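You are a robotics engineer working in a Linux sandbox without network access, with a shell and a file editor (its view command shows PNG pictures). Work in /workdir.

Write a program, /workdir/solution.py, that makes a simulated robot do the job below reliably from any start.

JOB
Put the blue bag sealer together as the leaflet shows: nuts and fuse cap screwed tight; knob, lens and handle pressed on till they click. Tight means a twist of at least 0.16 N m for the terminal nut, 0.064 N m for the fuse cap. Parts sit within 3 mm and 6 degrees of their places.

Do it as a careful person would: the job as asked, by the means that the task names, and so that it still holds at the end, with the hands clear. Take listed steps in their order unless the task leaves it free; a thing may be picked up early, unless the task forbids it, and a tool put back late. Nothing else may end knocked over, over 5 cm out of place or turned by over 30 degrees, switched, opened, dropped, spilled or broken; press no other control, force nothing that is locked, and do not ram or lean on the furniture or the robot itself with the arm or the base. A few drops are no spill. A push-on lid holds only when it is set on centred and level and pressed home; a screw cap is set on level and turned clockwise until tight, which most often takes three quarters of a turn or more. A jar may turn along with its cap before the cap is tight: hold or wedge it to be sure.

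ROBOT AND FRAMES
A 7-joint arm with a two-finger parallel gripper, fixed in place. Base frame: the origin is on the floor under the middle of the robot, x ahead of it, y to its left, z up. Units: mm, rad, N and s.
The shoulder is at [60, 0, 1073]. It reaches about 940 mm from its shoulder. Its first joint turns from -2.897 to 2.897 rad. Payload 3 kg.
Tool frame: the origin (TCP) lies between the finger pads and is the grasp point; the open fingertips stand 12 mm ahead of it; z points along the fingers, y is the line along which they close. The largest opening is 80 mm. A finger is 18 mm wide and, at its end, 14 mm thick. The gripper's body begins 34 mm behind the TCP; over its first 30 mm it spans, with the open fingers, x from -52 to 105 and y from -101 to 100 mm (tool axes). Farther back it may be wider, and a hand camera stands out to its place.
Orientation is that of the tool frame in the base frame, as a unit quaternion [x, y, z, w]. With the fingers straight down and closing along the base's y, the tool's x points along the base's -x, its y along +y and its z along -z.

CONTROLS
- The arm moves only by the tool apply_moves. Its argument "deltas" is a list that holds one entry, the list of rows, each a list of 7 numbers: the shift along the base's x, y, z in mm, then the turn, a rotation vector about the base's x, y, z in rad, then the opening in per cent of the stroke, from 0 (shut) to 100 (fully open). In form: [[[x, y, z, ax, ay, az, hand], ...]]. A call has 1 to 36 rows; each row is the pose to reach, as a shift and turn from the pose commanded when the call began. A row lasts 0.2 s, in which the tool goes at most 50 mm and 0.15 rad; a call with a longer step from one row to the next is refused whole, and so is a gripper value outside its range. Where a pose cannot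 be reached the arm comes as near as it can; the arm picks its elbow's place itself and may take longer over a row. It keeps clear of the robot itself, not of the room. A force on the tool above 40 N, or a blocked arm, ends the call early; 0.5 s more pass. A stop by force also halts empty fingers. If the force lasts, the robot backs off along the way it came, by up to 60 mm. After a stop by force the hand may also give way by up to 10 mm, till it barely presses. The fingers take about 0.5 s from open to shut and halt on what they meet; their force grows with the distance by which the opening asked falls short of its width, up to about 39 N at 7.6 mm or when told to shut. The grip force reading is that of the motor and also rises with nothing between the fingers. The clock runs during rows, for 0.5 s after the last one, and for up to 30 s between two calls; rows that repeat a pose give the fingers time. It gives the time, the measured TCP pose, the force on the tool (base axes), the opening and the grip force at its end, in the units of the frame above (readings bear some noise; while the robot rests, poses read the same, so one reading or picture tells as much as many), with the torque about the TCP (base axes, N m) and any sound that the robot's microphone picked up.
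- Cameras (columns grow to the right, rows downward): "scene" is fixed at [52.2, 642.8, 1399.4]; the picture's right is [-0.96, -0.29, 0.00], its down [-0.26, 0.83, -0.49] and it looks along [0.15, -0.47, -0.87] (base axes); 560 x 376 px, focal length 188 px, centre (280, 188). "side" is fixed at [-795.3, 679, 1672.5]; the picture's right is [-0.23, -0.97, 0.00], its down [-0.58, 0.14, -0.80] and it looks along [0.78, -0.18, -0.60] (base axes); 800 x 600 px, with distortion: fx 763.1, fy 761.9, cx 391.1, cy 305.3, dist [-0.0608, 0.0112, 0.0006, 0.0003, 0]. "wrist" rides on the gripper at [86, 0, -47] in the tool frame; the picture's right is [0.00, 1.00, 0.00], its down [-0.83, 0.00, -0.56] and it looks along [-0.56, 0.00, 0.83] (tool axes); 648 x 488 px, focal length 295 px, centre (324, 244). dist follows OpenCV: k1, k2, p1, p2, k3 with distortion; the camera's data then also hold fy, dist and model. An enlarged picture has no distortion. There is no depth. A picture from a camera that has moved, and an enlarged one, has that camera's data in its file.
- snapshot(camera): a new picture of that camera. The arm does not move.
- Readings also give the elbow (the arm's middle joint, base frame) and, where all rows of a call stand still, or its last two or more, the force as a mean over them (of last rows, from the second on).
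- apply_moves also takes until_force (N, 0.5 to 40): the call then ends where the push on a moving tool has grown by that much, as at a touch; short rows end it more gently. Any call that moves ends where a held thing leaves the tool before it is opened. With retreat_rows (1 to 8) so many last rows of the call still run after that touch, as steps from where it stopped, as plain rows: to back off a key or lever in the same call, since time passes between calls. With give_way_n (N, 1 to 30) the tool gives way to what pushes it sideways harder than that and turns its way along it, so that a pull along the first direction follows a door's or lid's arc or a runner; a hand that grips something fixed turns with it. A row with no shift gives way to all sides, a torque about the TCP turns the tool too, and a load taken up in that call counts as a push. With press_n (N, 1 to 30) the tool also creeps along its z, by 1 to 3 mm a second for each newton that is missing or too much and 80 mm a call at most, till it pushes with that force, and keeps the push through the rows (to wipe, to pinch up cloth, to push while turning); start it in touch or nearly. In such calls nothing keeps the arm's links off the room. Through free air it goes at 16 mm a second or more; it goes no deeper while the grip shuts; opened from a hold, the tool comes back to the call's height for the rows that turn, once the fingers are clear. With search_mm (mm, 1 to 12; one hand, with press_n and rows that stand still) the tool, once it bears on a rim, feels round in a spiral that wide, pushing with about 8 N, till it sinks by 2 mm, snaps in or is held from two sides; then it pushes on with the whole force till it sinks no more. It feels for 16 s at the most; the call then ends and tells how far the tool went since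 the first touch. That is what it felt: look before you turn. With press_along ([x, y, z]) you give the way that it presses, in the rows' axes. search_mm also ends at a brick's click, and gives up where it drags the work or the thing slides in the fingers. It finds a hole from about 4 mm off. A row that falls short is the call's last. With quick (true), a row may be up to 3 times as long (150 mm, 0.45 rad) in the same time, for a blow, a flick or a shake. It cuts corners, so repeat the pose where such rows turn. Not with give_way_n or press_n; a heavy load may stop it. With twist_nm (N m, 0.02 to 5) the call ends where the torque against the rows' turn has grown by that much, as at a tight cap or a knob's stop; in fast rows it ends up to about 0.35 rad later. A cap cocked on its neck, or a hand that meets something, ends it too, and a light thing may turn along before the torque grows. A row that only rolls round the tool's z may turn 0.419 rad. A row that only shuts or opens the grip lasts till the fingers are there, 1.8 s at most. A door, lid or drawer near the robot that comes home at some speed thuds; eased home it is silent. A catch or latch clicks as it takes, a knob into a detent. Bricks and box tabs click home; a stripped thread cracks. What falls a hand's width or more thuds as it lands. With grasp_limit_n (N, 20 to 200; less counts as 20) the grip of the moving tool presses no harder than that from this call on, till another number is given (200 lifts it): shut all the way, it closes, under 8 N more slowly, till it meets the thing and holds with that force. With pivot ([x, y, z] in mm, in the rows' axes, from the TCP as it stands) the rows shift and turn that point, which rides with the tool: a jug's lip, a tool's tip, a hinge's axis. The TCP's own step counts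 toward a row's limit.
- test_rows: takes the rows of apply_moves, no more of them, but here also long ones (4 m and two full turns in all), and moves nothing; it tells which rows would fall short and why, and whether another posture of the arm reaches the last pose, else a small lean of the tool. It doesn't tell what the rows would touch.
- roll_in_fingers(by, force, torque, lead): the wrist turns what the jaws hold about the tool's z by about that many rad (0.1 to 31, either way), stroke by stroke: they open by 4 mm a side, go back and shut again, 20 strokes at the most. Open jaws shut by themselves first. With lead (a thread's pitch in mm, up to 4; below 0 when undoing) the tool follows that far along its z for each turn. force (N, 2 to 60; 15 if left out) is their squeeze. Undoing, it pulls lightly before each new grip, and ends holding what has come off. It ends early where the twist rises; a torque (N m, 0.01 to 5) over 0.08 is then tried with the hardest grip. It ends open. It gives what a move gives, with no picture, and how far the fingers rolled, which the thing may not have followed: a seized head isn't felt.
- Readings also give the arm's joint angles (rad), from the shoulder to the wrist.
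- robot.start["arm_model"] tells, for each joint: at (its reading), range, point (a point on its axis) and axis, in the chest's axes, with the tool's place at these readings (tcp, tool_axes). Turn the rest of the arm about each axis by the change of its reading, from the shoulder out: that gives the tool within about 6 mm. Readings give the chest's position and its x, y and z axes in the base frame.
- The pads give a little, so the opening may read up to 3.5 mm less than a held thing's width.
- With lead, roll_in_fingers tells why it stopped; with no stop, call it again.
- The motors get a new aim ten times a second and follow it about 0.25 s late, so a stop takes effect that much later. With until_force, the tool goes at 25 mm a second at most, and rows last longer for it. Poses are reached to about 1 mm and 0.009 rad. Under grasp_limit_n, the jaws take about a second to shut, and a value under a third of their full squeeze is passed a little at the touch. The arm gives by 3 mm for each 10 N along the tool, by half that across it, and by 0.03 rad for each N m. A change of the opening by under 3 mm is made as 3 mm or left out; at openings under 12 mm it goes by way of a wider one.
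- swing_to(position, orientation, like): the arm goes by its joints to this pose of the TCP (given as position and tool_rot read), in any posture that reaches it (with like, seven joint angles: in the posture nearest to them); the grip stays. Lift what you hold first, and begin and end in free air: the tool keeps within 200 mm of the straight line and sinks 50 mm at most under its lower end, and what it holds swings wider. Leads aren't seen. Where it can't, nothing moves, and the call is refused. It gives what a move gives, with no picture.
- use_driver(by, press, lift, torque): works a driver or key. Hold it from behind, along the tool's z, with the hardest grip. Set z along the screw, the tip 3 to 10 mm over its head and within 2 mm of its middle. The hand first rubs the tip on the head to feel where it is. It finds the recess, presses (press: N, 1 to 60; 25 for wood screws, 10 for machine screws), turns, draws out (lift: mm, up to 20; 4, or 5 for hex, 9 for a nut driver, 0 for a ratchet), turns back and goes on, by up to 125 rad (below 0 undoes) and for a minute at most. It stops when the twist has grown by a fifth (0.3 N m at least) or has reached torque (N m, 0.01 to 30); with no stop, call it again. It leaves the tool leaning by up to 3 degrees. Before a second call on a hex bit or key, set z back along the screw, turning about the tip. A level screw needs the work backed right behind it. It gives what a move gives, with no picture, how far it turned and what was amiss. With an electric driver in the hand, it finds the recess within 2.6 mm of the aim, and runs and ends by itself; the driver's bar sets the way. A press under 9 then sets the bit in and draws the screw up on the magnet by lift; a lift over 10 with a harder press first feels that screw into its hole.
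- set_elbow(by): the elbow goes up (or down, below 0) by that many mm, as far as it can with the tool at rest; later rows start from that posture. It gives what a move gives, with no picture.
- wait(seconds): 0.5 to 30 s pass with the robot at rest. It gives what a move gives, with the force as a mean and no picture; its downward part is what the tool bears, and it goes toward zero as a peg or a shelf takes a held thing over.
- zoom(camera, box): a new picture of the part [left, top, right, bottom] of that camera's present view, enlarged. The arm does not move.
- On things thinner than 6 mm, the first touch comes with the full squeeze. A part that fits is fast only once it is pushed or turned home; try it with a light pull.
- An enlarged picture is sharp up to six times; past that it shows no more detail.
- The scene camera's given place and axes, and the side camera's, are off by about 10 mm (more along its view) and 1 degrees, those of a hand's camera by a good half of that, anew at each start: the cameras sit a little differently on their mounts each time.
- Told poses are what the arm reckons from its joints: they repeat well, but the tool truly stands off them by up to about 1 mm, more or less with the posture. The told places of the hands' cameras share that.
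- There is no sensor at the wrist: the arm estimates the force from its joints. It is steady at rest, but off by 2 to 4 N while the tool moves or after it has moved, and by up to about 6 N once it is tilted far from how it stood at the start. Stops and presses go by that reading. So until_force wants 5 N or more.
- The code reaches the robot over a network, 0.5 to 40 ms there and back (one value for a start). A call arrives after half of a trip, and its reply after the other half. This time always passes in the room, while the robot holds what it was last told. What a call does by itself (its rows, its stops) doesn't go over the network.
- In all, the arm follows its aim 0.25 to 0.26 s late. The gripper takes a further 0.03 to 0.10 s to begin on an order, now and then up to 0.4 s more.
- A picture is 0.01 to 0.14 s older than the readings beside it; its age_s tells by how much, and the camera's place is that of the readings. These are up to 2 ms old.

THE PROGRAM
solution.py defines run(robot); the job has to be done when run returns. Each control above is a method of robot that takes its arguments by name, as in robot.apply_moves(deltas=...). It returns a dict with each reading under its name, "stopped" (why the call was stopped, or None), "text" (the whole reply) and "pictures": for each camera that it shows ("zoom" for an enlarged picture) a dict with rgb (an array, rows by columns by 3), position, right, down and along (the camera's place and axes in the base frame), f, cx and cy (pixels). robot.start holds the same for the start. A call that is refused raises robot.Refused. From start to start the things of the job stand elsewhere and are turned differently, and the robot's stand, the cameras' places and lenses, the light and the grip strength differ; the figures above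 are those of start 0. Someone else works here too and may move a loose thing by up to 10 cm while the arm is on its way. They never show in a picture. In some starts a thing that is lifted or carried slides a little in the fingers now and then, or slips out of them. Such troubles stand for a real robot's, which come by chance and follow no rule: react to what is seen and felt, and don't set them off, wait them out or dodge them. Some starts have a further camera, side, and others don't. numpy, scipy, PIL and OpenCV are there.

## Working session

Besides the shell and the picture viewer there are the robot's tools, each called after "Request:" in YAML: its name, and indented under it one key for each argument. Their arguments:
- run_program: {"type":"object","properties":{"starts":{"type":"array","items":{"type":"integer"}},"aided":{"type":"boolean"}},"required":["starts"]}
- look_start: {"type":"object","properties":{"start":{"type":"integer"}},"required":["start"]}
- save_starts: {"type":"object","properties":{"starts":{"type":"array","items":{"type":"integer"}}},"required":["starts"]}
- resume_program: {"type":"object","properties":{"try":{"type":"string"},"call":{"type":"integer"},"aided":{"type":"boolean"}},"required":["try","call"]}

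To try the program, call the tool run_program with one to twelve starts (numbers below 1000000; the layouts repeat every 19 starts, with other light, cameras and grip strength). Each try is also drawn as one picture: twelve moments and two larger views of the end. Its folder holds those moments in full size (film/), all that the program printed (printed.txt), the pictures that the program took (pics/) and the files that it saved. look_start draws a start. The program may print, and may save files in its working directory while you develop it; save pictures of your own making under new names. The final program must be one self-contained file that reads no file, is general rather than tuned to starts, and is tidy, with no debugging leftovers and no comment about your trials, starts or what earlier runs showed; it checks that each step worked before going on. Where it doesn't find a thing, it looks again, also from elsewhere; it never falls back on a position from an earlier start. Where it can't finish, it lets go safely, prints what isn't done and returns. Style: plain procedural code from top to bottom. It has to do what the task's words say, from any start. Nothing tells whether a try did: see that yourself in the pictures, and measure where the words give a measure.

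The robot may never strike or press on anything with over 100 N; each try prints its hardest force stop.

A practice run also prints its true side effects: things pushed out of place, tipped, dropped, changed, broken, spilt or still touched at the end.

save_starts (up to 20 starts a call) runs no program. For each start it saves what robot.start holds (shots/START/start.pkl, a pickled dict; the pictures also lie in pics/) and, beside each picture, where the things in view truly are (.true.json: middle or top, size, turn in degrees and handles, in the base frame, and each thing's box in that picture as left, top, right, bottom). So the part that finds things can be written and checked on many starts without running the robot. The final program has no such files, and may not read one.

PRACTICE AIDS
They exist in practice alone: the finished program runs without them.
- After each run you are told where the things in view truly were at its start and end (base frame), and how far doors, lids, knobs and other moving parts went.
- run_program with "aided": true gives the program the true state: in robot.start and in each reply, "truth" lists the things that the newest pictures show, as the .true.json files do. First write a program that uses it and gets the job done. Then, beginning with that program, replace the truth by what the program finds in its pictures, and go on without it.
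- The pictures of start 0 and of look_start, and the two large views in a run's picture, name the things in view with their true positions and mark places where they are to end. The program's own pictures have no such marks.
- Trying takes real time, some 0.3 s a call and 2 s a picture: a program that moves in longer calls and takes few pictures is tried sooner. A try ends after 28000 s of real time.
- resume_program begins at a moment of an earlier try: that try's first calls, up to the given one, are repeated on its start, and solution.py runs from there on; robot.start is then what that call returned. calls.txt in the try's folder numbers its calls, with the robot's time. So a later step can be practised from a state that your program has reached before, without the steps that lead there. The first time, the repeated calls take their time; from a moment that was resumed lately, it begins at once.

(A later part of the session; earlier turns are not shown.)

```bash
cd /workdir && wc -l src/*.py
```

```text
    50 src/10_geometry.py
   276 src/20_edges.py
   170 src/30_shapes.py
   109 src/32_calib.py
   135 src/34_finding.py
   156 src/36_hunting.py
   166 src/40_robot.py
    78 src/45_space.py
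   195 src/50_survey.py
   217 src/55_grips.py
   255 src/60_fetch.py
   295 src/70_fitting.py
    55 src/80_main.py
  2157 total
```

```bash
cd /workdir && cat src/45_space.py src/60_fetch.py
```

```text
# ---------------------------------------------------------------- keeping clear of things

MARGIN = 10.0


def other_things(job, part):
    """The name and pose of everything on the counter that has been found, other than the part."""
    return [("case", job["case"])] + [(thing["name"], thing["pose"]) for thing in job["things"]
                                      if thing is not part and thing["pose"] is not None]


def obstacles(job, part):
    """Points on everything, other than the part, that the hand has to keep clear of."""
    return np.vstack([job["backdrop"], *job["bumps"]] + [apply(T, BODIES[name]) for name, T in other_things(job, part)])


def around(points, place, radius):
    return points[np.hypot(*(points[:, :2] - place[:2]).T) < radius]


def hand_blocks(opening, shut=0.0):
    """The fingertips and fingers with the room that they sweep as they shut, the body and the camera:
    how far each spans in x and in y to either side, and its front in z."""
    return [(-9, 9, shut / 2, opening / 2 + 14, FINGERTIP), (-11, 11, shut / 2 + 4, opening / 2 + 28, -8),
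            (-35, 35, -101, 101, -38), (-52, 90, -45, 45, -46), (-52, 105, -45, 45, -57)]


def clearance(hand, opening, points, shut=0.0):
    """The least gap between the points and the hand as it comes in to that pose."""
    x, y, z = apply(inverse(hand), points).T
    return min(np.max([back - x, x - ahead, inner - np.abs(y), np.abs(y) - outer, z - front], axis=0).min(initial=99.0)
               for back, ahead, inner, outer, front in hand_blocks(opening, shut))


def lowest_point(hand, opening):
    """The height of the hand's lowest corner."""
    return min(apply(hand, grid_of((back, ahead), (-outer, outer), [front]))[:, 2].min()
               for back, ahead, _, outer, front in hand_blocks(opening))


def clear_height(job, hand, opening, points, margin=MARGIN):
    """The pose at which the hand, on its way straight up from there, is clear of everything by the margin."""
    points = around(points, hand[:3, 3], 230)
    hand = raised(hand, max(0.0, job["case"][2, 3] + 2 * margin - lowest_point(hand, opening)))
    for _ in range(60):
        gap = clearance(hand, opening, points)
        if gap > margin - 0.5:
            break
        hand = raised(hand, max(2.0, margin - gap))
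    return hand


def clear_with_load(job, part, hand, points):
    """The lowest pose straight above or below the hand's at which it and the held part are clear of everything."""
    frame = level_pose((*hand[:2, 3], 0), heading_of(hand))
    load = apply(inverse(frame) @ hand @ job["held"], BODIES[part["name"]][::5])
    local = apply(inverse(frame), around(points, hand[:3, 3], 260))
    below = ((local[:, :2] > load[:, :2].min(axis=0) - MARGIN) & (local[:, :2] < load[:, :2].max(axis=0) + MARGIN)).all(axis=1)
    ground = local[below, 2].max(initial=job["case"][2, 3] + RIM)
    return clear_height(job, raised(hand, ground + MARGIN - load[:, 2].min()), job["width"], points)


def transport(job, part, target):
    """Takes the held part to over the target, slowly and no higher than it takes to clear what is in the way."""
    here, points = tool_pose(job), obstacles(job, part)
    route = [here]
    if part["name"] in LONG and abs(wrist_angle(target) - wrist_angle(here)) > 1.6:
        route += path_between(here, shifted(target, here[:3, 3] - target[:3, 3]), 12, 0.06)
    route += path_between(route[-1], target, 12, 0.06)
    needed = np.array([clear_with_load(job, part, T, points)[2, 3] for T in route])
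    needed[[0, -1]] = np.maximum(needed[[0, -1]], (here[2, 3], target[2, 3]))
    heights = np.minimum(np.maximum.accumulate(needed), np.maximum.accumulate(needed[::-1])[::-1])
    poses = [here]
    for T, before, height, after in zip(route, np.r_[heights[0], heights], heights, np.r_[heights[1:], heights[-1]]):
        poses += path_between(poses[-1], raised(T, max(before, height, after) - T[2, 3]), 13, 0.07)
    return follow(job, poses[1:] + poses[-1:])


# ---------------------------------------------------------------- fetching a part and setting it down

# The hinge pin's head overhangs its rests, so a jolt tips it like this.
PIN_TIPPED = pose((0, 20, 0), (0.3, 0, 0)) @ pose((0, -20, 0))


def screens_for(job, part):
    """The shapes that may hide some of the part."""
    stand = named(job, "stand")["pose"]
    screens = [(SHAPES["case"], job["case"])] + fitted_shapes(job)
    return screens + ([(SHAPES["stand"], stand)] if part["name"] == "fuse" and stand is not None else [])


def lose(part, place):
    """Notes that the part has to be looked for, round that place first."""
    part["pose"], part["last"] = None, place


def doubt(part):
    """Notes that the part is not where it was taken to be."""
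    part["missed"].append(part["pose"][:3, 3])
    lose(part, part["pose"][:3, 3])


def look_closely(job, part, views):
    """Takes one more view of a loose part and corrects its pose; returns whether it is still there."""
    views.append(take_view(job))
    screens, guesses = screens_for(job, part), [(part["pose"], (0, 0, 0)), (part["pose"], (6, 6, 2))]
    if part["name"] == "pin" and part["pose"][2, 1] < 0.1:
        guesses.append((part["pose"] @ PIN_TIPPED, (6, 6, 2)))
    T, sure = max((pin_down(part["name"], guess, views, span, screens=screens) for guess, span in guesses),
                  key=lambda found: found[1])
    _, still = pin_down(part["name"], T, views[-1:], (0, 0, 0), 0.0, screens)
    if min(sure, still) < (0.6 if FACES[part["name"]][0] == "black" and part["last"] is not None else 0.8) * SURE:
        return False
    part["pose"] = T
    return True


def look_from_above(job, part, hand, height, views):
    """Looks at the part with the open hand upright, that far over its pose; returns whether the part is there."""
    above = hand_pose(hand[:3, 3] + height * UP, heading_of(hand))
    above = above if within_reach(above) else raised(hand, height)
    job["opening"] = 100.0
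    travel(job, clear_height(job, above, STROKE, obstacles(job, None)))
    return look_closely(job, part, views)


def feel_way(job, target, pace):
    """Goes to the target until the hand touches something; returns how far short of it the hand stays."""
    for _ in range(2):
        move(job, target, pace=pace, until_force=TOUCH)
        short = np.linalg.norm(tool_pose(job)[:3, 3] - target[:3, 3])
        if short < 1.5:
            break
    return short


def let_go(job):
    set_opening(job, job["reading"]["width"] + 8)
    back = backed(tool_pose(job), 22)
    move(job, back, raised(back, 23), pace=10)
    set_opening(job, STROKE)
    job["held"] = None


def holding(job):
    return job["held"] is not None and job["reading"]["width"] > job["width"] - 2.5


def close_in(job, hand, opening):
    """Brings the fingers round a part; returns whether nothing was in their way."""
    job["opening"] = 100 * opening / STROKE
    near = clear_height(job, backed(hand, 28), opening, obstacles(job, None), MARGIN / 2)
    if near[2, 2] > -0.95:
        travel(job, near)
    else:
        move(job, near, pace=8)
    return feel_way(job, hand, 5) < 3.5


def shove(job, part):
    """Moves a part out of a tight place, if there is a way; returns whether there is."""
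    way = choose_shove(job, part)
    if way is None:
        return False
    hand, slack, shift = way
    if close_in(job, hand, 0):
        move(job, shifted(tool_pose(job), shift + slack * unit(shift) - 0.7 * UP), pace=3, until_force=1.5 * TOUCH)
        part["pose"] = shifted(part["pose"], (tool_pose(job) - hand)[:3, 3] * (1, 1, 0) - slack * unit(shift))
        move(job, shifted(tool_pose(job), 2 * UP - slack * unit(shift)))
    move(job, backed(tool_pose(job), 40), pace=10)
    return True


def size_up(job, part):
    """Looks at the part twice on the way down; returns the grip for it, or None if it is not there to be taken."""
    views, grip = [], None
    for height in (135, 45):
        grip = choose_grip(job, part)
        if grip is None or not look_from_above(job, part, part["pose"] @ grip["hand"], height, views):
            doubt(part)
            return None
    return grip


def grip_part(job, part):
    """Takes hold of the part, or makes room round it first. Returns whether it is in the fingers."""
    grip = size_up(job, part)
    if grip is None or not grip["clear"] and (part["name"] not in LONG or job["bumps"]) and shove(job, part):
        return False
    hand, width, opening = part["pose"] @ grip["hand"], grip["width"], min(STROKE, grip["width"] + ROOM)
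    part.update(home=part["home"] if "home" in part else part["pose"], direct=grip["direct"], swing=grip["swing"])
    if close_in(job, hand, opening):
        shut = set_opening(job, 0, grasp_limit_n=200)
        if width - 4.5 < shut < grip["widest"]:
            job["held"], job["width"] = grip["held"], min(shut, width)
            job["held"][[0, 2], 3] += (inverse(tool_pose(job)) @ hand)[[0, 2], 3]
            return True
    if job["reading"]["width"] > width:
        job["bumps"].append(apply(tool_pose(job), grid_of((-6, 6), (-opening / 2 - 7, opening / 2 + 7), [FINGERTIP])))
    else:
        doubt(part)
    job["opening"] = 100 * opening / STROKE
    let_go(job)
    return False


def see_held(job, part, view):
    """Corrects where the part sits in the fingers, in which it may have slid; returns whether it shows there."""
    name, start, screens = part["name"], view["tool"] @ job["held"], screens_for(job, part)
    closing = np.abs(job["held"][1, :3]) > 0.7
    freedom = np.r_[np.where(closing, 0.3, 1.0), np.where(closing, 0.02, 0.004) * telling_turns(name)]
    if not PERIODS[name]:
        freedom = np.array([1, 1, 0.5, 0.005, 0.005, 0])
    tilts = np.outer(np.linspace(-0.24, 0.24, 17), (0, 1, 0))
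    slid = scan(SHAPES[name], start, [view], (3 * (name in LONG), 0, 9), 1.0, tilts, screens, view["tool"])
    T, share = fit_near_or_far(SHAPES[name], start, slid, view, freedom, screens, 0.8)
    if share > 0.35:
        job["held"] = inverse(view["tool"]) @ T
    return share > 0.25 and holding(job)


def tray_stays(job, part):
    """Raises the held part a little; returns whether the knob tray clearly stays where it is."""
    shape, tray, view = SHAPES["tray"], named(job, "tray"), take_view(job)
    near = scan(shape, tray["pose"], [view], (12, 12, 0), 1.5, np.outer(np.linspace(-0.08, 0.08, 9), UP))
    before, _ = fit(shape, near, [view], (2, 2, 1, 0.02, 0.02, 0.01))
    tray["pose"] = level_pose((*before[:2, 3], job["case"][2, 3]), yaw_of(before))
    move(job, raised(tool_pose(job), 12), pace=3)
    view, edge = take_view(job), apply(inverse(before), tool_pose(job)[:3, 3]) * (1, 1, 0)
    edge *= np.abs(edge) == np.abs(edge).max()
    tipped = before @ pose(-edge, 6 * np.cross(edge, UP) / (edge @ edge)) @ pose(edge)
    still, *lifted = (fit(shape, T, [view], (1, 1, 0.3, 0.003, 0.003, 0.005))[1] for T in (before, tipped, raised(before, 12)))
    see_held(job, part, view)
    return still > max(lifted) + 0.12


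def ease_off_rim(job, part):
    """Holds a part that is jammed on the knob tray's rim up a little, until the tray's own weight has drawn the rim out."""
    start = tool_pose(job)
    for _ in range(12):
        part["jammed"] = not tray_stays(job, part)
        if not part["jammed"] or not holding(job):
            return
        underside = apply(tool_pose(job) @ job["held"], BODIES[part["name"]])[:, 2].min()
        move(job, raised(tool_pose(job), job["case"][2, 3] + RIM + 1 - underside), pace=3)
        for _ in range(6):
            command(job, "wait", seconds=30)
    feel_way(job, start, 3)
    let_go(job)
    raise Trouble(f"the {part['label']} is stuck to the tray")


def lift(job, part):
    """Lifts the gripped part clear; returns whether it has come along."""
    tray, rim = named(job, "tray")["pose"], BODIES["tray"][BODIES["tray"][:, 2] > RIM - 1]
    if tray is not None and (part["jammed"] or len(around(apply(tray, rim), part["pose"][:3, 3], job["width"] / 2 - 5))):
        ease_off_rim(job, part)
    move(job, clear_with_load(job, part, tool_pose(job), obstacles(job, part)), pace=6)
    return see_held(job, part, take_view(job))


def free_spots(job, part, points):
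    """Poses from which an upright hand can take the part up, each with a cost, the best first: where it first lay,
    elsewhere on its tray, and on the counter before the case, off which round things may roll."""
    name, body = part["name"], BODIES[part["name"]]
    _, pinch, width, _ = min(pinches(name), key=lambda place: place[0])
    tray = named(job, "rack" if HOMES[name] == STRIP_TRAY else "tray")["pose"]
    on_tray = grid_of([0], np.arange(-80, 81, 20), [12]) if name in LONG else grid_of(*[np.arange(-60, 61, 30)] * 2, [4])
    places = [(4, tray @ pose(place)) for place in on_tray if tray is not None]
    places += [(6 + 0.01 * abs(x) + 12 * (not PERIODS[name]), job["counter"] @ pose((x, y, 0)))
               for x, y in grid_of(np.arange(-300, 301, 20), (-157, -130, -100))]
    spots = [(crowding(job, part["home"] @ pinch, width, points), part["home"])]
    for cost, place in places:
        T, nearby = raised(place, -body[:, 2].min()), around(points, place[:3, 3], 260)
        standing = apply(inverse(T), nearby[nearby[:, 2] > place[2, 3] + 2.5]) - MIDDLES[name]
        if not (np.abs(standing[:, :2]) < np.ptp(body, axis=0)[:2] / 2 + MARGIN).all(axis=1).any():
            spots.append((cost + crowding(job, T @ pinch, width, nearby), T))
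    return sorted(spots, key=lambda spot: spot[0])


def vault(held, spot, sunk=0.0):
    """The hand's poses that swing a cover, held upside down by one end, from standing on its other end down on to the spot.
    The hand comes upright on the way, so the cover turns between the pads; its foot, that much sunk, is drawn along a little."""
    pinch, shares = apply(inverse(held), PIVOT[:3, 3]), np.linspace(0, 1, 35)
    foot = np.array([-95 * np.sign(pinch[0]), 0, 0])
    covers = [spot @ pose(foot * (1.1 - 0.25 * share) - sunk * (1 - share ** 2) * UP,
                          (0, np.sign(foot[0]) * (np.pi / 2 - 1.5 * share), 0)) @ pose(-foot) for share in shares]
    first = covers[0] @ inverse(held)
    hands = [first @ pose(turn=(0, share ** 1.5 * np.arctan2(-first[2, 0], -first[2, 2]), 0)) for share in shares]
    return [shifted(hand, apply(cover, pinch) - apply(hand, PIVOT[:3, 3])) for hand, cover in zip(hands, covers)]


def turn_over(job, part):
    """Lays the cover, which is held upside down by one end, down the right way up; with no room for that, it goes back."""
    points = obstacles(job, part)
    for spot in [free @ pose(turn=turn * UP) for _, free in free_spots(job, part, points) for turn in (0, np.pi)]:
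        hands = vault(job["held"], spot)
        if all(within_reach(hand) and clearance(hand, job["width"], points) > 1 for hand in hands[::4]):
            if transport(job, part, hands[0]) and feel_way(job, raised(hands[0], -15), 3) < 25:
                follow(job, vault(job["held"], spot, (hands[0] - tool_pose(job))[2, 3] + 2), until_force=3 * TOUCH)
                job["held"] = inverse(tool_pose(job)) @ spot
            return
    feel_way(job, at_height(job, tool_pose(job), FINGERTIP), 3)


def set_down(job, part):
    """Sets the held part down, as nearly the right way up as the hand can turn it.
    Returns the pose that it then has, or None if it is yet to tip over."""
    name, points = part["name"], obstacles(job, part)
    attitude, choices = best_attitude(name, job["held"], slant_of(name, part["pose"][2, :3]))[1], []
    for crowd, spot in free_spots(job, part, points):
        if choices and crowd >= min(choice[0] for choice in choices):
            break
        for turn in np.arange(0, 6.2, np.pi if name in LONG else np.pi / 6):
            hand = level_pose((0, 0, 0), yaw_of(spot) - yaw_of(attitude @ job["held"]) + turn) @ attitude
            place = apply(spot, MIDDLES[name]) - apply(hand @ job["held"], MIDDLES[name])
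            place[2] = apply(spot, BODIES[name])[:, 2].min() - apply(hand @ job["held"], BODIES[name])[:, 2].min()
            hand = clear_height(job, shifted(hand, place), job["width"] + ROOM, points, 1.0)
            cost = hand[2, 3] - place[2] + 2 * abs(wrist_angle(hand) - wrist_angle(tool_pose(job))) + 500 * (not within_reach(hand))
            choices.append((crowd + cost, hand, spot @ pose(MIDDLES[name], turn * UP) @ pose(-MIDDLES[name])))
    _, hand, resting = min(choices, key=lambda choice: choice[0])
    part["set_downs"] += 1
    there = transport(job, part, hand) and feel_way(job, hand, 3) < 10
    return resting if there and holding(job) and slant_of(name, (hand @ job["held"])[2, :3]) < 0.3 else None


def give_up_hold(job, part):
    """Sets the part down if it is still in the fingers, and lets go."""
    part["pose"] = (turn_over if upside_down(part) else set_down)(job, part) if holding(job) else None
    part["last"] = apply(tool_pose(job) @ job["held"], MIDDLES[part["name"]])
    let_go(job)
```

```bash
cd /workdir && cat src/40_robot.py src/70_fitting.py src/80_main.py
```

```text
# ---------------------------------------------------------------- moving the arm
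# "job" is a dict with the robot, its last reading, the opening it was last told, and what is known so far.

SHOULDER = np.array([60.0, 0.0, 1073.0])
FINGERTIP = 12.0
TRAVEL_HEIGHT = 160.0
TOUCH = 8.0


class Trouble(Exception):
    """A step did not work out."""


def hand_pose(place, heading, pitch=0.0):
    """Fingers down, with the camera looking along the heading; pitch turns the camera's view downward."""
    return level_pose(place, heading) @ pose(turn=(0, np.pi + pitch, 0))


def shifted(T, shift):
    return pose(shift) @ T


def raised(T, height):
    return shifted(T, (0, 0, height))


def backed(T, distance):
    return T @ pose((0, 0, -distance))


def tilt_of(T):
    """The angle between a thing's upright and the vertical."""
    return np.arccos(np.clip(T[2, 2], -1, 1))


def heading_of(T):
    return np.arctan2(-T[0, 1], T[1, 1])


def azimuth_of(place):
    return np.arctan2(place[1] - SHOULDER[1], place[0] - SHOULDER[0])


def wrist_angle(T):
    """The hand's heading against the arm's, counted from the middle of the last joint's range."""
    return wrap(heading_of(T) - azimuth_of(T[:3, 3]) - np.pi / 4)


def within_reach(T):
    outward = T[:3, 3] - SHOULDER
    wrist = outward - 207 * T[:3, 2] - 88 * unit(outward - T[:3, 2] * (outward @ T[:3, 2]))
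    ahead, aside, _ = level_pose((0, 0, 0), -azimuth_of(T[:3, 3]))[:3, :3] @ T[:3, 2]
    return 215 < np.linalg.norm(wrist) < 708 and ahead < 0.55 and abs(wrist_angle(T)) + abs(aside) < 2.75


def tool_pose(job):
    T = pose(job["reading"]["position"])
    T[:3, :3] = Rotation.from_quat(job["reading"]["tool_rot"]).as_matrix()
    return T


def path_between(start, end, pace, turn_pace, wound=0.0):
    """Poses from start to end, turning the way round that the wrist can go.
    Wound is by how many whole turns the wrist's angle at the start differs from what the pose tells."""
    shift = end[:3, 3] - start[:3, 3]
    spin = wrist_angle(end) - wrist_angle(start) - 2 * np.pi * wound + wrap(azimuth_of(end[:3, 3]) - azimuth_of(start[:3, 3]))
    lean = turn_of(inverse(start) @ level_pose((0, 0, 0), -spin) @ end)
    count = max(1, int(np.ceil(max(np.linalg.norm(shift) / pace, np.hypot(spin, np.linalg.norm(lean)) / turn_pace))))
    poses = []
    for share in np.arange(1, count + 1) / count:
        T = level_pose((0, 0, 0), share * spin) @ start @ pose(turn=share * lean)
        T[:3, 3] = start[:3, 3] + share * shift
        poses.append(T)
    return poses


def command(job, control, **arguments):
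    job["reading"] = getattr(job["robot"], control)(**arguments)
    job["clicked"] |= any(sound in job["reading"]["text"] for sound in ("snap", "click"))
    return job["reading"]


def follow(job, poses, **options):
    """Goes through the poses, one to a row. Returns whether it got through without a stop."""
    while poses:
        here, rows = tool_pose(job), []
        step = poses[0] @ inverse(here)
        if np.linalg.norm(poses[0][:3, 3] - here[:3, 3]) > 49 or np.linalg.norm(turn_of(step)) > 0.149:
            return False
        for T in poses[:36]:
            turn = turn_of(T @ inverse(here))
            if np.linalg.norm(turn) > 2.8:
                break
            rows.append([float(value) for value in (*(T[:3, 3] - here[:3, 3]), *turn, job["opening"])])
        if command(job, "apply_moves", deltas=[rows], **options)["stopped"]:
            return False
        poses = poses[len(rows):]
    return True


def move(job, *targets, pace=40.0, turn_pace=0.12, **options):
    """Goes through the target poses at the pace (mm a row). Returns whether it got there without a stop."""
    poses, start = [], tool_pose(job)
    wound = np.round((-job["reading"]["joint angles"][6] - np.pi / 4 - wrist_angle(start)) / (2 * np.pi))
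    for target in targets:
        poses += path_between(start, target, pace, turn_pace, wound) + [target]
        start, wound = target, 0
    return follow(job, poses, **options)


def stay(job, rows, **options):
    return command(job, "apply_moves", deltas=[[[0.0] * 6 + [job["opening"]]] * rows], **options)


def set_opening(job, width, **options):
    """Opens or shuts the fingers to the width in mm; returns the width they come to."""
    job["opening"] = float(np.clip(100 * width / STROKE, 0, 100))
    return stay(job, 2, **options)["width"]


def at_height(job, T, height):
    """The pose straight above or below T, that far over the counter."""
    return raised(T, job["case"][2, 3] + height - T[2, 3])


def travel(job, target):
    """Goes to the target: straight if it is close by, else up, over everything on the counter, and down."""
    here = tool_pose(job)
    if np.linalg.norm(target[:2, 3] - here[:2, 3]) < 15 and np.linalg.norm(turn_of(inverse(here) @ target)) < 0.15:
        return move(job, target)
    stops = [at_height(job, T, TRAVEL_HEIGHT) for T in (here, target)]
    return move(job, *[stop for stop, T in zip(stops, (here, target)) if stop[2, 3] > T[2, 3] + 1], target)


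# ---------------------------------------------------------------- the hand camera

def told_camera(picture):
    T = pose(picture["position"])
    T[:3, :3] = Rotation.from_matrix(np.c_[picture["right"], picture["down"], picture["along"]]).as_matrix()
    return T


def take_view(job):
    """A picture from the hand camera, with all that is needed to measure in it."""
    picture = job["robot"].snapshot(camera="wrist")["pictures"]["wrist"]
    tool = told_camera(picture) @ inverse(job["told_mount"])
    view = {"rgb": picture["rgb"], "tones": tones_of(picture["rgb"]), "colours": colours_of(picture["rgb"]),
            "f": picture["f"], "centre": np.array([picture["cx"], picture["cy"]]) - 0.5,
            "tool": tool, "screens": [(finger_shape(job["reading"]["width"]), tool)]}
    set_mount([view], job["mount"])
    return view


def set_mount(views, mount):
    for view in views:
        view["camera"] = view["tool"] @ mount
        view["free"] = free_of_fingers(view)


def viewpoint(job, target, heading, pitch, distance):
    """The hand's pose from which the camera looks straight at the target."""
    T = hand_pose((0, 0, 0), heading, pitch)
    camera = T @ job["mount"]
    return shifted(T, target - camera[:3, 3] - distance * camera[:3, 2])


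# ---------------------------------------------------------------- fitting a part

FORWARD = np.array([0.0, -1.0, 0.0])
ALONG, ACROSS = np.pi, np.pi / 2

# The side that each part comes from, its distance from its seat where it is lined up, and how near it has to come
# to where the hand stops to have found its way in.
APPROACHES = {
    "bar": (UP, 24, 3), "element": (UP, 17, 2.5), "nut": (UP, 14, 8.5), "cover": (UP, 13, 3),
    "rail": (UP, 16, 2), "fuse": (UP, 22, 4.5), "cap": (UP, 29, 5.5), "knob": (UP, 15, 6.5),
    "lens": (UP, 14, 6.5), "arm": (UP, 45, 12), "pin": (FORWARD, 61, 2), "handle": (UP, 14, 4.5),
}

# How low over a part's seat the fingertips can go; the part settles the rest of the way when it is let go.
FLOORS = {"bar": 0.8, "element": 1.0, "cover": 0.0, "rail": 12.2, "fuse": 18.6}

# The arm hides the case below it, so the case is looked at from beside the arm's seat.
ARM_LOOKOUT = np.array([0.0, -70.0, 0.0])

# How far from its seat a part may seem to be and still sit right; most have 2.6 mm.
SEATED = {"bar": 4.0, "element": 4.5, "arm": 3.5}

# Threads: their pitch and the twist that they are turned to, a little over the one asked for.
THREADS = {"nut": (1.0, 0.19), "cap": (1.5, 0.085)}
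CLICKING = ("knob", "lens", "handle")


def stop_distance(part, held):
    """How far from its seat the held part is where the hand stops."""
    tips = apply(inverse(held), grid_of((-8, 8), [0], [FINGERTIP]))
    return max(-0.5, FLOORS.get(part["name"], -np.inf) - tips[:, 2].min())


def hand_for(job, part, offset):
    """The hand's pose that has the held part at the offset from its seat (in the case's axes)."""
    return shifted(seat_for(job, part, job["held"]), job["case"][:3, :3] @ offset) @ inverse(job["held"])


def off_seat(job, part, T):
    """How far a pose of the part is from its seat, in the case's axes."""
    return apply(inverse(job["case"] @ part["seat"]), T[:3, 3])


def see_arm(job, view, screens):
    """Corrects the pose of the fitted arm, which can swing a little on its pin."""
    arm, hinge = named(job, "arm"), job["case"] @ pose((HINGE_X, STRIP_Y, HINGE_Z))
    swings = np.outer(np.linspace(-0.02, 0.02, 11), UP)
    swung = scan(SHAPES["arm"], job["case"] @ arm["seat"], [view], (1, 1, 0), 1.0, swings, screens, hinge)
    arm["pose"], _ = fit_near_or_far(SHAPES["arm"], arm["pose"], swung, view, (0.3, 1, 0.3, 0.001, 0.001, 0.007), screens)


def see_work(job, part):
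    """Looks at the held part and at the case; returns whether the case shows."""
    view = take_view(job)
    see_held(job, part, view)
    in_hand = [(SHAPES[part["name"]], view["tool"] @ job["held"])]
    case = see_case(job, view, in_hand)
    if part["name"] == "handle" and case:
        see_arm(job, view, in_hand)
    return case


def seat_shift(job, part):
    """How far the tab for the handle stands off its place, since the arm has some play on its pin."""
    if part["name"] != "handle":
        return np.zeros(3)
    return off_seat(job, part, named(job, "arm")["pose"] @ pose((TAB_X, 0, 0))) * (1, 1, 0)


def gap_between(name, first, second):
    """The greatest distance between like points of a part in two poses."""
    return np.linalg.norm(apply(first, BODIES[name]) - apply(second, BODIES[name]), axis=1).max()


def line_up(job, part, offset):
    """Brings the held part, by sight, to the offset from its seat. Returns whether it is still held."""
    for _ in range(4):
        move(job, hand_for(job, part, offset + seat_shift(job, part)), pace=10, until_force=2 * TOUCH)
        if not holding(job):
            return False
        if part["name"] == "arm":
            see_held(job, part, take_view(job))
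        else:
            see_work(job, part)
        wanted = hand_for(job, part, offset + seat_shift(job, part))
        if gap_between(part["name"], tool_pose(job) @ job["held"], wanted @ job["held"]) < (0.7 if part["name"] in LONG else 1.0):
            break
    return holding(job)


def carry(job, part):
    """Carries the lifted part to above its seat. Returns whether it is still held."""
    side, hover, _ = APPROACHES[part["name"]]
    for _ in range(3):
        if not transport(job, part, hand_for(job, part, side * hover + ARM_LOOKOUT * (part["name"] == "arm"))):
            return False
        if see_work(job, part) or not holding(job):
            return holding(job)
        look_for_case(job)
    raise Trouble("the sealer's case does not show clearly")


def weave_arm_in(job, part):
    """Lowers the arm's hinge end into the bracket while swaying it from side to side, since the fit is close."""
    heights = np.arange(43, 32, -0.5)
    sways = 2.0 * np.sin(np.arange(len(heights)) * np.pi / 3)
    follow(job, [hand_for(job, part, (0, sway, height)) for sway, height in zip(sways, heights)], until_force=2 * TOUCH)


def outward_of(rail):
    """The way from the strip to the rail's seat, in the case's axes."""
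    return unit(rail["seat"][:3, 3] - (STRIP_X, STRIP_Y, DECK))


def set_on(job, part):
    """Lines the held part up and feels it into its place. Returns whether it went in."""
    side, hover, inside = APPROACHES[part["name"]]
    across = np.array([(1, 0, 0), np.cross(side, (1, 0, 0))])
    for dither in np.array([(0, 0), (0, 0), (0, 0.8), (0, -0.8), (0.8, 0), (-0.8, 0)]) @ across:
        if not line_up(job, part, side * hover + dither):
            return False
        if part["name"] == "arm":
            weave_arm_in(job, part)
        stop = stop_distance(part, job["held"])
        feel_way(job, hand_for(job, part, side * stop + dither + seat_shift(job, part)), 2.5)
        see_held(job, part, take_view(job))
        if not holding(job):
            return False
        if off_seat(job, part, tool_pose(job) @ job["held"]) @ side < stop + inside:
            if part["name"] == "rail":
                feel_way(job, hand_for(job, part, side * stop + 0.5 * outward_of(part)), 2.5)
            return True
    move(job, hand_for(job, part, side * hover), pace=10)
    return False


def see_at_seat(job, part):
    """Looks for the part on or just over its seat. Returns how far it is from sitting right, in mm."""
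    view, shape = take_view(job), SHAPES[part["name"]]
    if not see_case(job, view, [(shape, job["case"] @ part["seat"])]):
        return None
    seat, screens = job["case"] @ part["seat"], screens_for(job, part)
    tilts = grid_of([0], np.linspace(-0.12, 0.12, 13), np.linspace(-0.05, 0.05, 5) if part["name"] in LONG else [0])
    perched = scan(shape, raised(seat, 8), [view], (6, 6, 10), 1.5, tilts, screens)
    freedom = (2, 2, 2, 0.01, 0.02, 0.02 * bool(PERIODS[part["name"]]))
    T, share = fit_near_or_far(shape, seat, perched, view, freedom, screens)
    if part["name"] == "cover":
        over, over_share = pin_down("cover", flipped("cover", raised(seat, 8)), [view], (4, 4, 0), 0.03, screens)
        T, share = (over, over_share) if over_share > max(0.55, share - 0.15) else (T, share)
    if share * min(1.0, colour_share(part["name"], T, [view]) / 0.2) < (0.2 if FACES[part["name"]][0] == "black" else 0.45):
        lose(part, seat[:3, 3])
        return np.inf
    part["pose"] = T
    return gap_between(part["name"], T, seat)


def wring(job, part):
    """Gives the part two last strokes with a hard grip, which end with the fingers slipping on it."""
    start = hand_pose(tool_pose(job)[:3, 3], yaw_of(job["case"]) + np.pi / 2 + 0.9)
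    for _ in range(2):
        move(job, start)
        set_opening(job, 0, grasp_limit_n=38)
        stay(job, 3)
        move(job, start @ pose(turn=(0, 0, 1.5)), turn_pace=0.1)
        set_opening(job, GRIPS[part["name"]][0] + ROOM, grasp_limit_n=200)


def screw_tight(job, part):
    """Turns the part down its thread. Returns whether it is down and has stood the twist twice."""
    pitch, twist = THREADS[part["name"]]
    wrung = False
    for _ in range(7):
        rolled = command(job, "roll_in_fingers", by=3.0 if wrung else 5 * np.pi, force=20, torque=twist, lead=pitch)
        job["opening"] = 100 * rolled["width"] / STROKE
        move(job, hand_pose(tool_pose(job)[:3, 3], yaw_of(job["case"]) + np.pi / 2 + 0.3))
        if see_at_seat(job, part) is None or part["pose"] is None or not on_its_post(job, part):
            return False
        height = max(0.0, off_seat(job, part, part["pose"])[2])
        place = apply(job["case"] @ part["seat"], np.add(GRIPS[part["name"]][1], height * UP))
        move(job, hand_pose(place, heading_of(tool_pose(job))), pace=3, until_force=TOUCH)
        if height < 1.2 and (rolled["stopped"] or wrung):
            wring(job, part)
            if wrung:
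                return True
            wrung = True
    return False


def push_till_click(job, forces):
    """Pushes down with each of the forces in turn until a click has been heard."""
    for force in forces:
        if job["clicked"]:
            return
        start = tool_pose(job)
        bottom = raised(start, -3 - 0.3 * force)
        if not follow(job, path_between(start, bottom, 0.6, 0.1) + [bottom] + path_between(bottom, start, 4, 0.1),
                      until_force=force):
            move(job, start, pace=3)


def press_home(job, part):
    """Presses the part on, first in the fingers and then with their tips. Returns whether it clicked."""
    top = apply(tool_pose(job) @ job["held"], (0, 0, FACES[part["name"]][1]))
    push_till_click(job, (18, 28))
    if not job["clicked"]:
        let_go(job)
        set_opening(job, 0)
        feel_way(job, hand_pose(top + (FINGERTIP - 3) * UP, heading_of(tool_pose(job))), 3)
        push_till_click(job, (25, 34))
    return job["clicked"]


def look_at_seat(job, part, turn):
    """Looks down at the part's seat with open fingers; returns how far the part is from sitting right."""
    heading, height = (ACROSS, 90) if part["name"] in LONG else (part["heading"], 50)
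    for _ in range(2):
        place = apply(job["case"] @ part["seat"], GRIPS[part["name"]][1]) + height * UP
        travel(job, hand_pose(place, yaw_of(job["case"]) + heading + turn))
        gap = see_at_seat(job, part)
        if gap is not None:
            return gap
        look_for_case(job)
    raise Trouble("the sealer's case does not show clearly")


def inspect(job, part):
    """Whether the part sits on its seat; in doubt it is looked at from a second side."""
    return any(look_at_seat(job, part, turn) < SEATED.get(part["name"], 2.6) for turn in (0.0, 0.4))


def centre_arm(job):
    """Shuts the fingers round the handle, over its place, since the arm's free end may have swung aside on its pin."""
    handle = named(job, "handle")
    for _ in range(3):
        if close_in(job, job["case"] @ handle["seat"] @ hand_pose(GRIPS["handle"][1], ALONG), STROKE - ROOM):
            set_opening(job, 0)
        let_go(job)
        view = take_view(job)
        see_case(job, view)
        see_arm(job, view, [(SHAPES["handle"], handle["pose"])])
        if abs(seat_shift(job, handle)[1]) < 1.8:
            return
    raise Trouble("the pressure arm does not stay over the strip")


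def settle_rail(job, part):
    """Strokes the strip cover away from a rail that has caught on it, and presses the rail down with the fingertips."""
    outward = job["case"][:3, :3] @ outward_of(part)
    cover = shifted(job["case"] @ hand_pose((STRIP_X, STRIP_Y, DECK + 10 + FINGERTIP), ACROSS), -outward)
    rail = shifted(cover, 26 * outward)
    job["opening"] = 0.0
    travel(job, raised(cover, 25))
    feel_way(job, raised(cover, -0.5), 2.5)
    move(job, shifted(tool_pose(job), -3 * outward - 0.5 * UP), pace=1)
    move(job, raised(tool_pose(job), 20), raised(rail, 20), pace=10)
    feel_way(job, rail, 2.5)
    let_go(job)


def on_its_post(job, part):
    """Whether a part that is screwed or pressed on stands where only that is left to do."""
    x, y, z = off_seat(job, part, part["pose"]) - seat_shift(job, part)
    return part["name"] in (*THREADS, *CLICKING) and np.hypot(x, y) < 3 and z < APPROACHES[part["name"]][2] + 0.5


def fit_part(job, part):
    """Fetches the part and fits it, trying again when it is lost or does not sit right."""
    name, job["bumps"] = part["name"], []
    for _ in range(10):
        if part["pose"] is None:
            look_for(job, part)
        if not grip_part(job, part):
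            continue
        fast, job["clicked"] = name not in (*THREADS, *CLICKING), False
        if on_its_post(job, part) or lift(job, part) and part["direct"] and carry(job, part) and set_on(job, part):
            if not fast and tool_pose(job)[2, 2] < -0.998:
                fast = screw_tight(job, part) if name in THREADS else press_home(job, part)
            let_go(job)
        else:
            give_up_hold(job, part)
            if np.hypot(*off_seat(job, part, pose(part["last"]))[:2]) > 30:
                continue
        if fast and name in CLICKING:
            part.update(done=True, pose=job["case"] @ part["seat"])
            return
        seated = inspect(job, part)
        if not seated and name == "rail":
            settle_rail(job, part)
            seated = inspect(job, part)
        if seated and fast:
            part["done"] = True
            return
    raise Trouble(f"the {part['label']} does not sit right")


# ---------------------------------------------------------------- the job

# The leaflet's steps: the part, its name in words, its seat in the case's frame and the hand's heading there.
STEPS = [
    ("bar", "insulating bar", (STRIP_X, STRIP_Y, DECK), ALONG),
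    ("element", "heating element", (STRIP_X, STRIP_Y, DECK + 8), ALONG),
    ("nut", "terminal nut by the hinge", (STUD_X[0], STRIP_Y, DECK + 9), ACROSS),
    ("nut", "terminal nut at the free end", (STUD_X[1], STRIP_Y, DECK + 9), ACROSS),
    ("cover", "strip cover", (STRIP_X, STRIP_Y, DECK + 1), ALONG),
    ("rail", "back clamp rail", (STRIP_X, RAIL_Y[0] + 0.5, DECK), ALONG),
    ("rail", "front clamp rail", (STRIP_X, RAIL_Y[1] - 0.5, DECK), ALONG),
    ("fuse", "fuse", (FUSE_X, CONTROL_Y, DECK), ACROSS),
    ("cap", "fuse cap", (FUSE_X, CONTROL_Y, DECK + 8.5), ACROSS),
    ("knob", "timer knob", (TIMER_X, CONTROL_Y, DECK + 2), ACROSS),
    ("lens", "lamp lens", (LAMP_X, CONTROL_Y, DECK + 1.5), ACROSS),
    ("arm", "pressure arm", (0, STRIP_Y, HINGE_Z - 25), ALONG),
    ("pin", "hinge pin", (HINGE_X, STRIP_Y - 30.2, HINGE_Z), ACROSS),
    ("handle", "handle", (TAB_X, STRIP_Y, HINGE_Z + 10), ALONG),
]


def new_job(robot):
    job = {"robot": robot, "reading": robot.start, "opening": 100.0, "case": None, "held": None,
           "clicked": False, "bumps": [], "backdrop": np.zeros((0, 3))}
    job["mount"] = job["told_mount"] = inverse(tool_pose(job)) @ told_camera(robot.start["pictures"]["wrist"])
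    job["parts"] = [{"name": name, "label": label, "seat": pose(seat), "heading": heading}
                    for name, label, seat, heading in STEPS]
    job["things"] = [{"name": name} for name in ("tray", "rack", "stand")] + job["parts"]
    for thing in job["things"]:
        thing.update(pose=None, last=None, done=False, jammed=False, missed=[], set_downs=0)
    return job


def clear_away(job):
    """Puts back what is still held and lifts the hand clear."""
    if job["held"] is not None:
        give_up_hold(job, next(part for part in job["parts"] if not part["done"]))
    if job["case"] is not None:
        move(job, at_height(job, tool_pose(job), TRAVEL_HEIGHT + 60))


def run(robot):
    job = new_job(robot)
    try:
        survey(job)
        for part in job["parts"]:
            fit_part(job, part)
        centre_arm(job)
    except (Trouble, robot.Refused) as trouble:
        print(f"Stopped: {trouble}.")
    clear_away(job)
    missing = [part["label"] for part in job["parts"] if not part["done"]]
    print("Not fitted: " + ", ".join(missing) + "." if missing else "The sealer is put together.")
```

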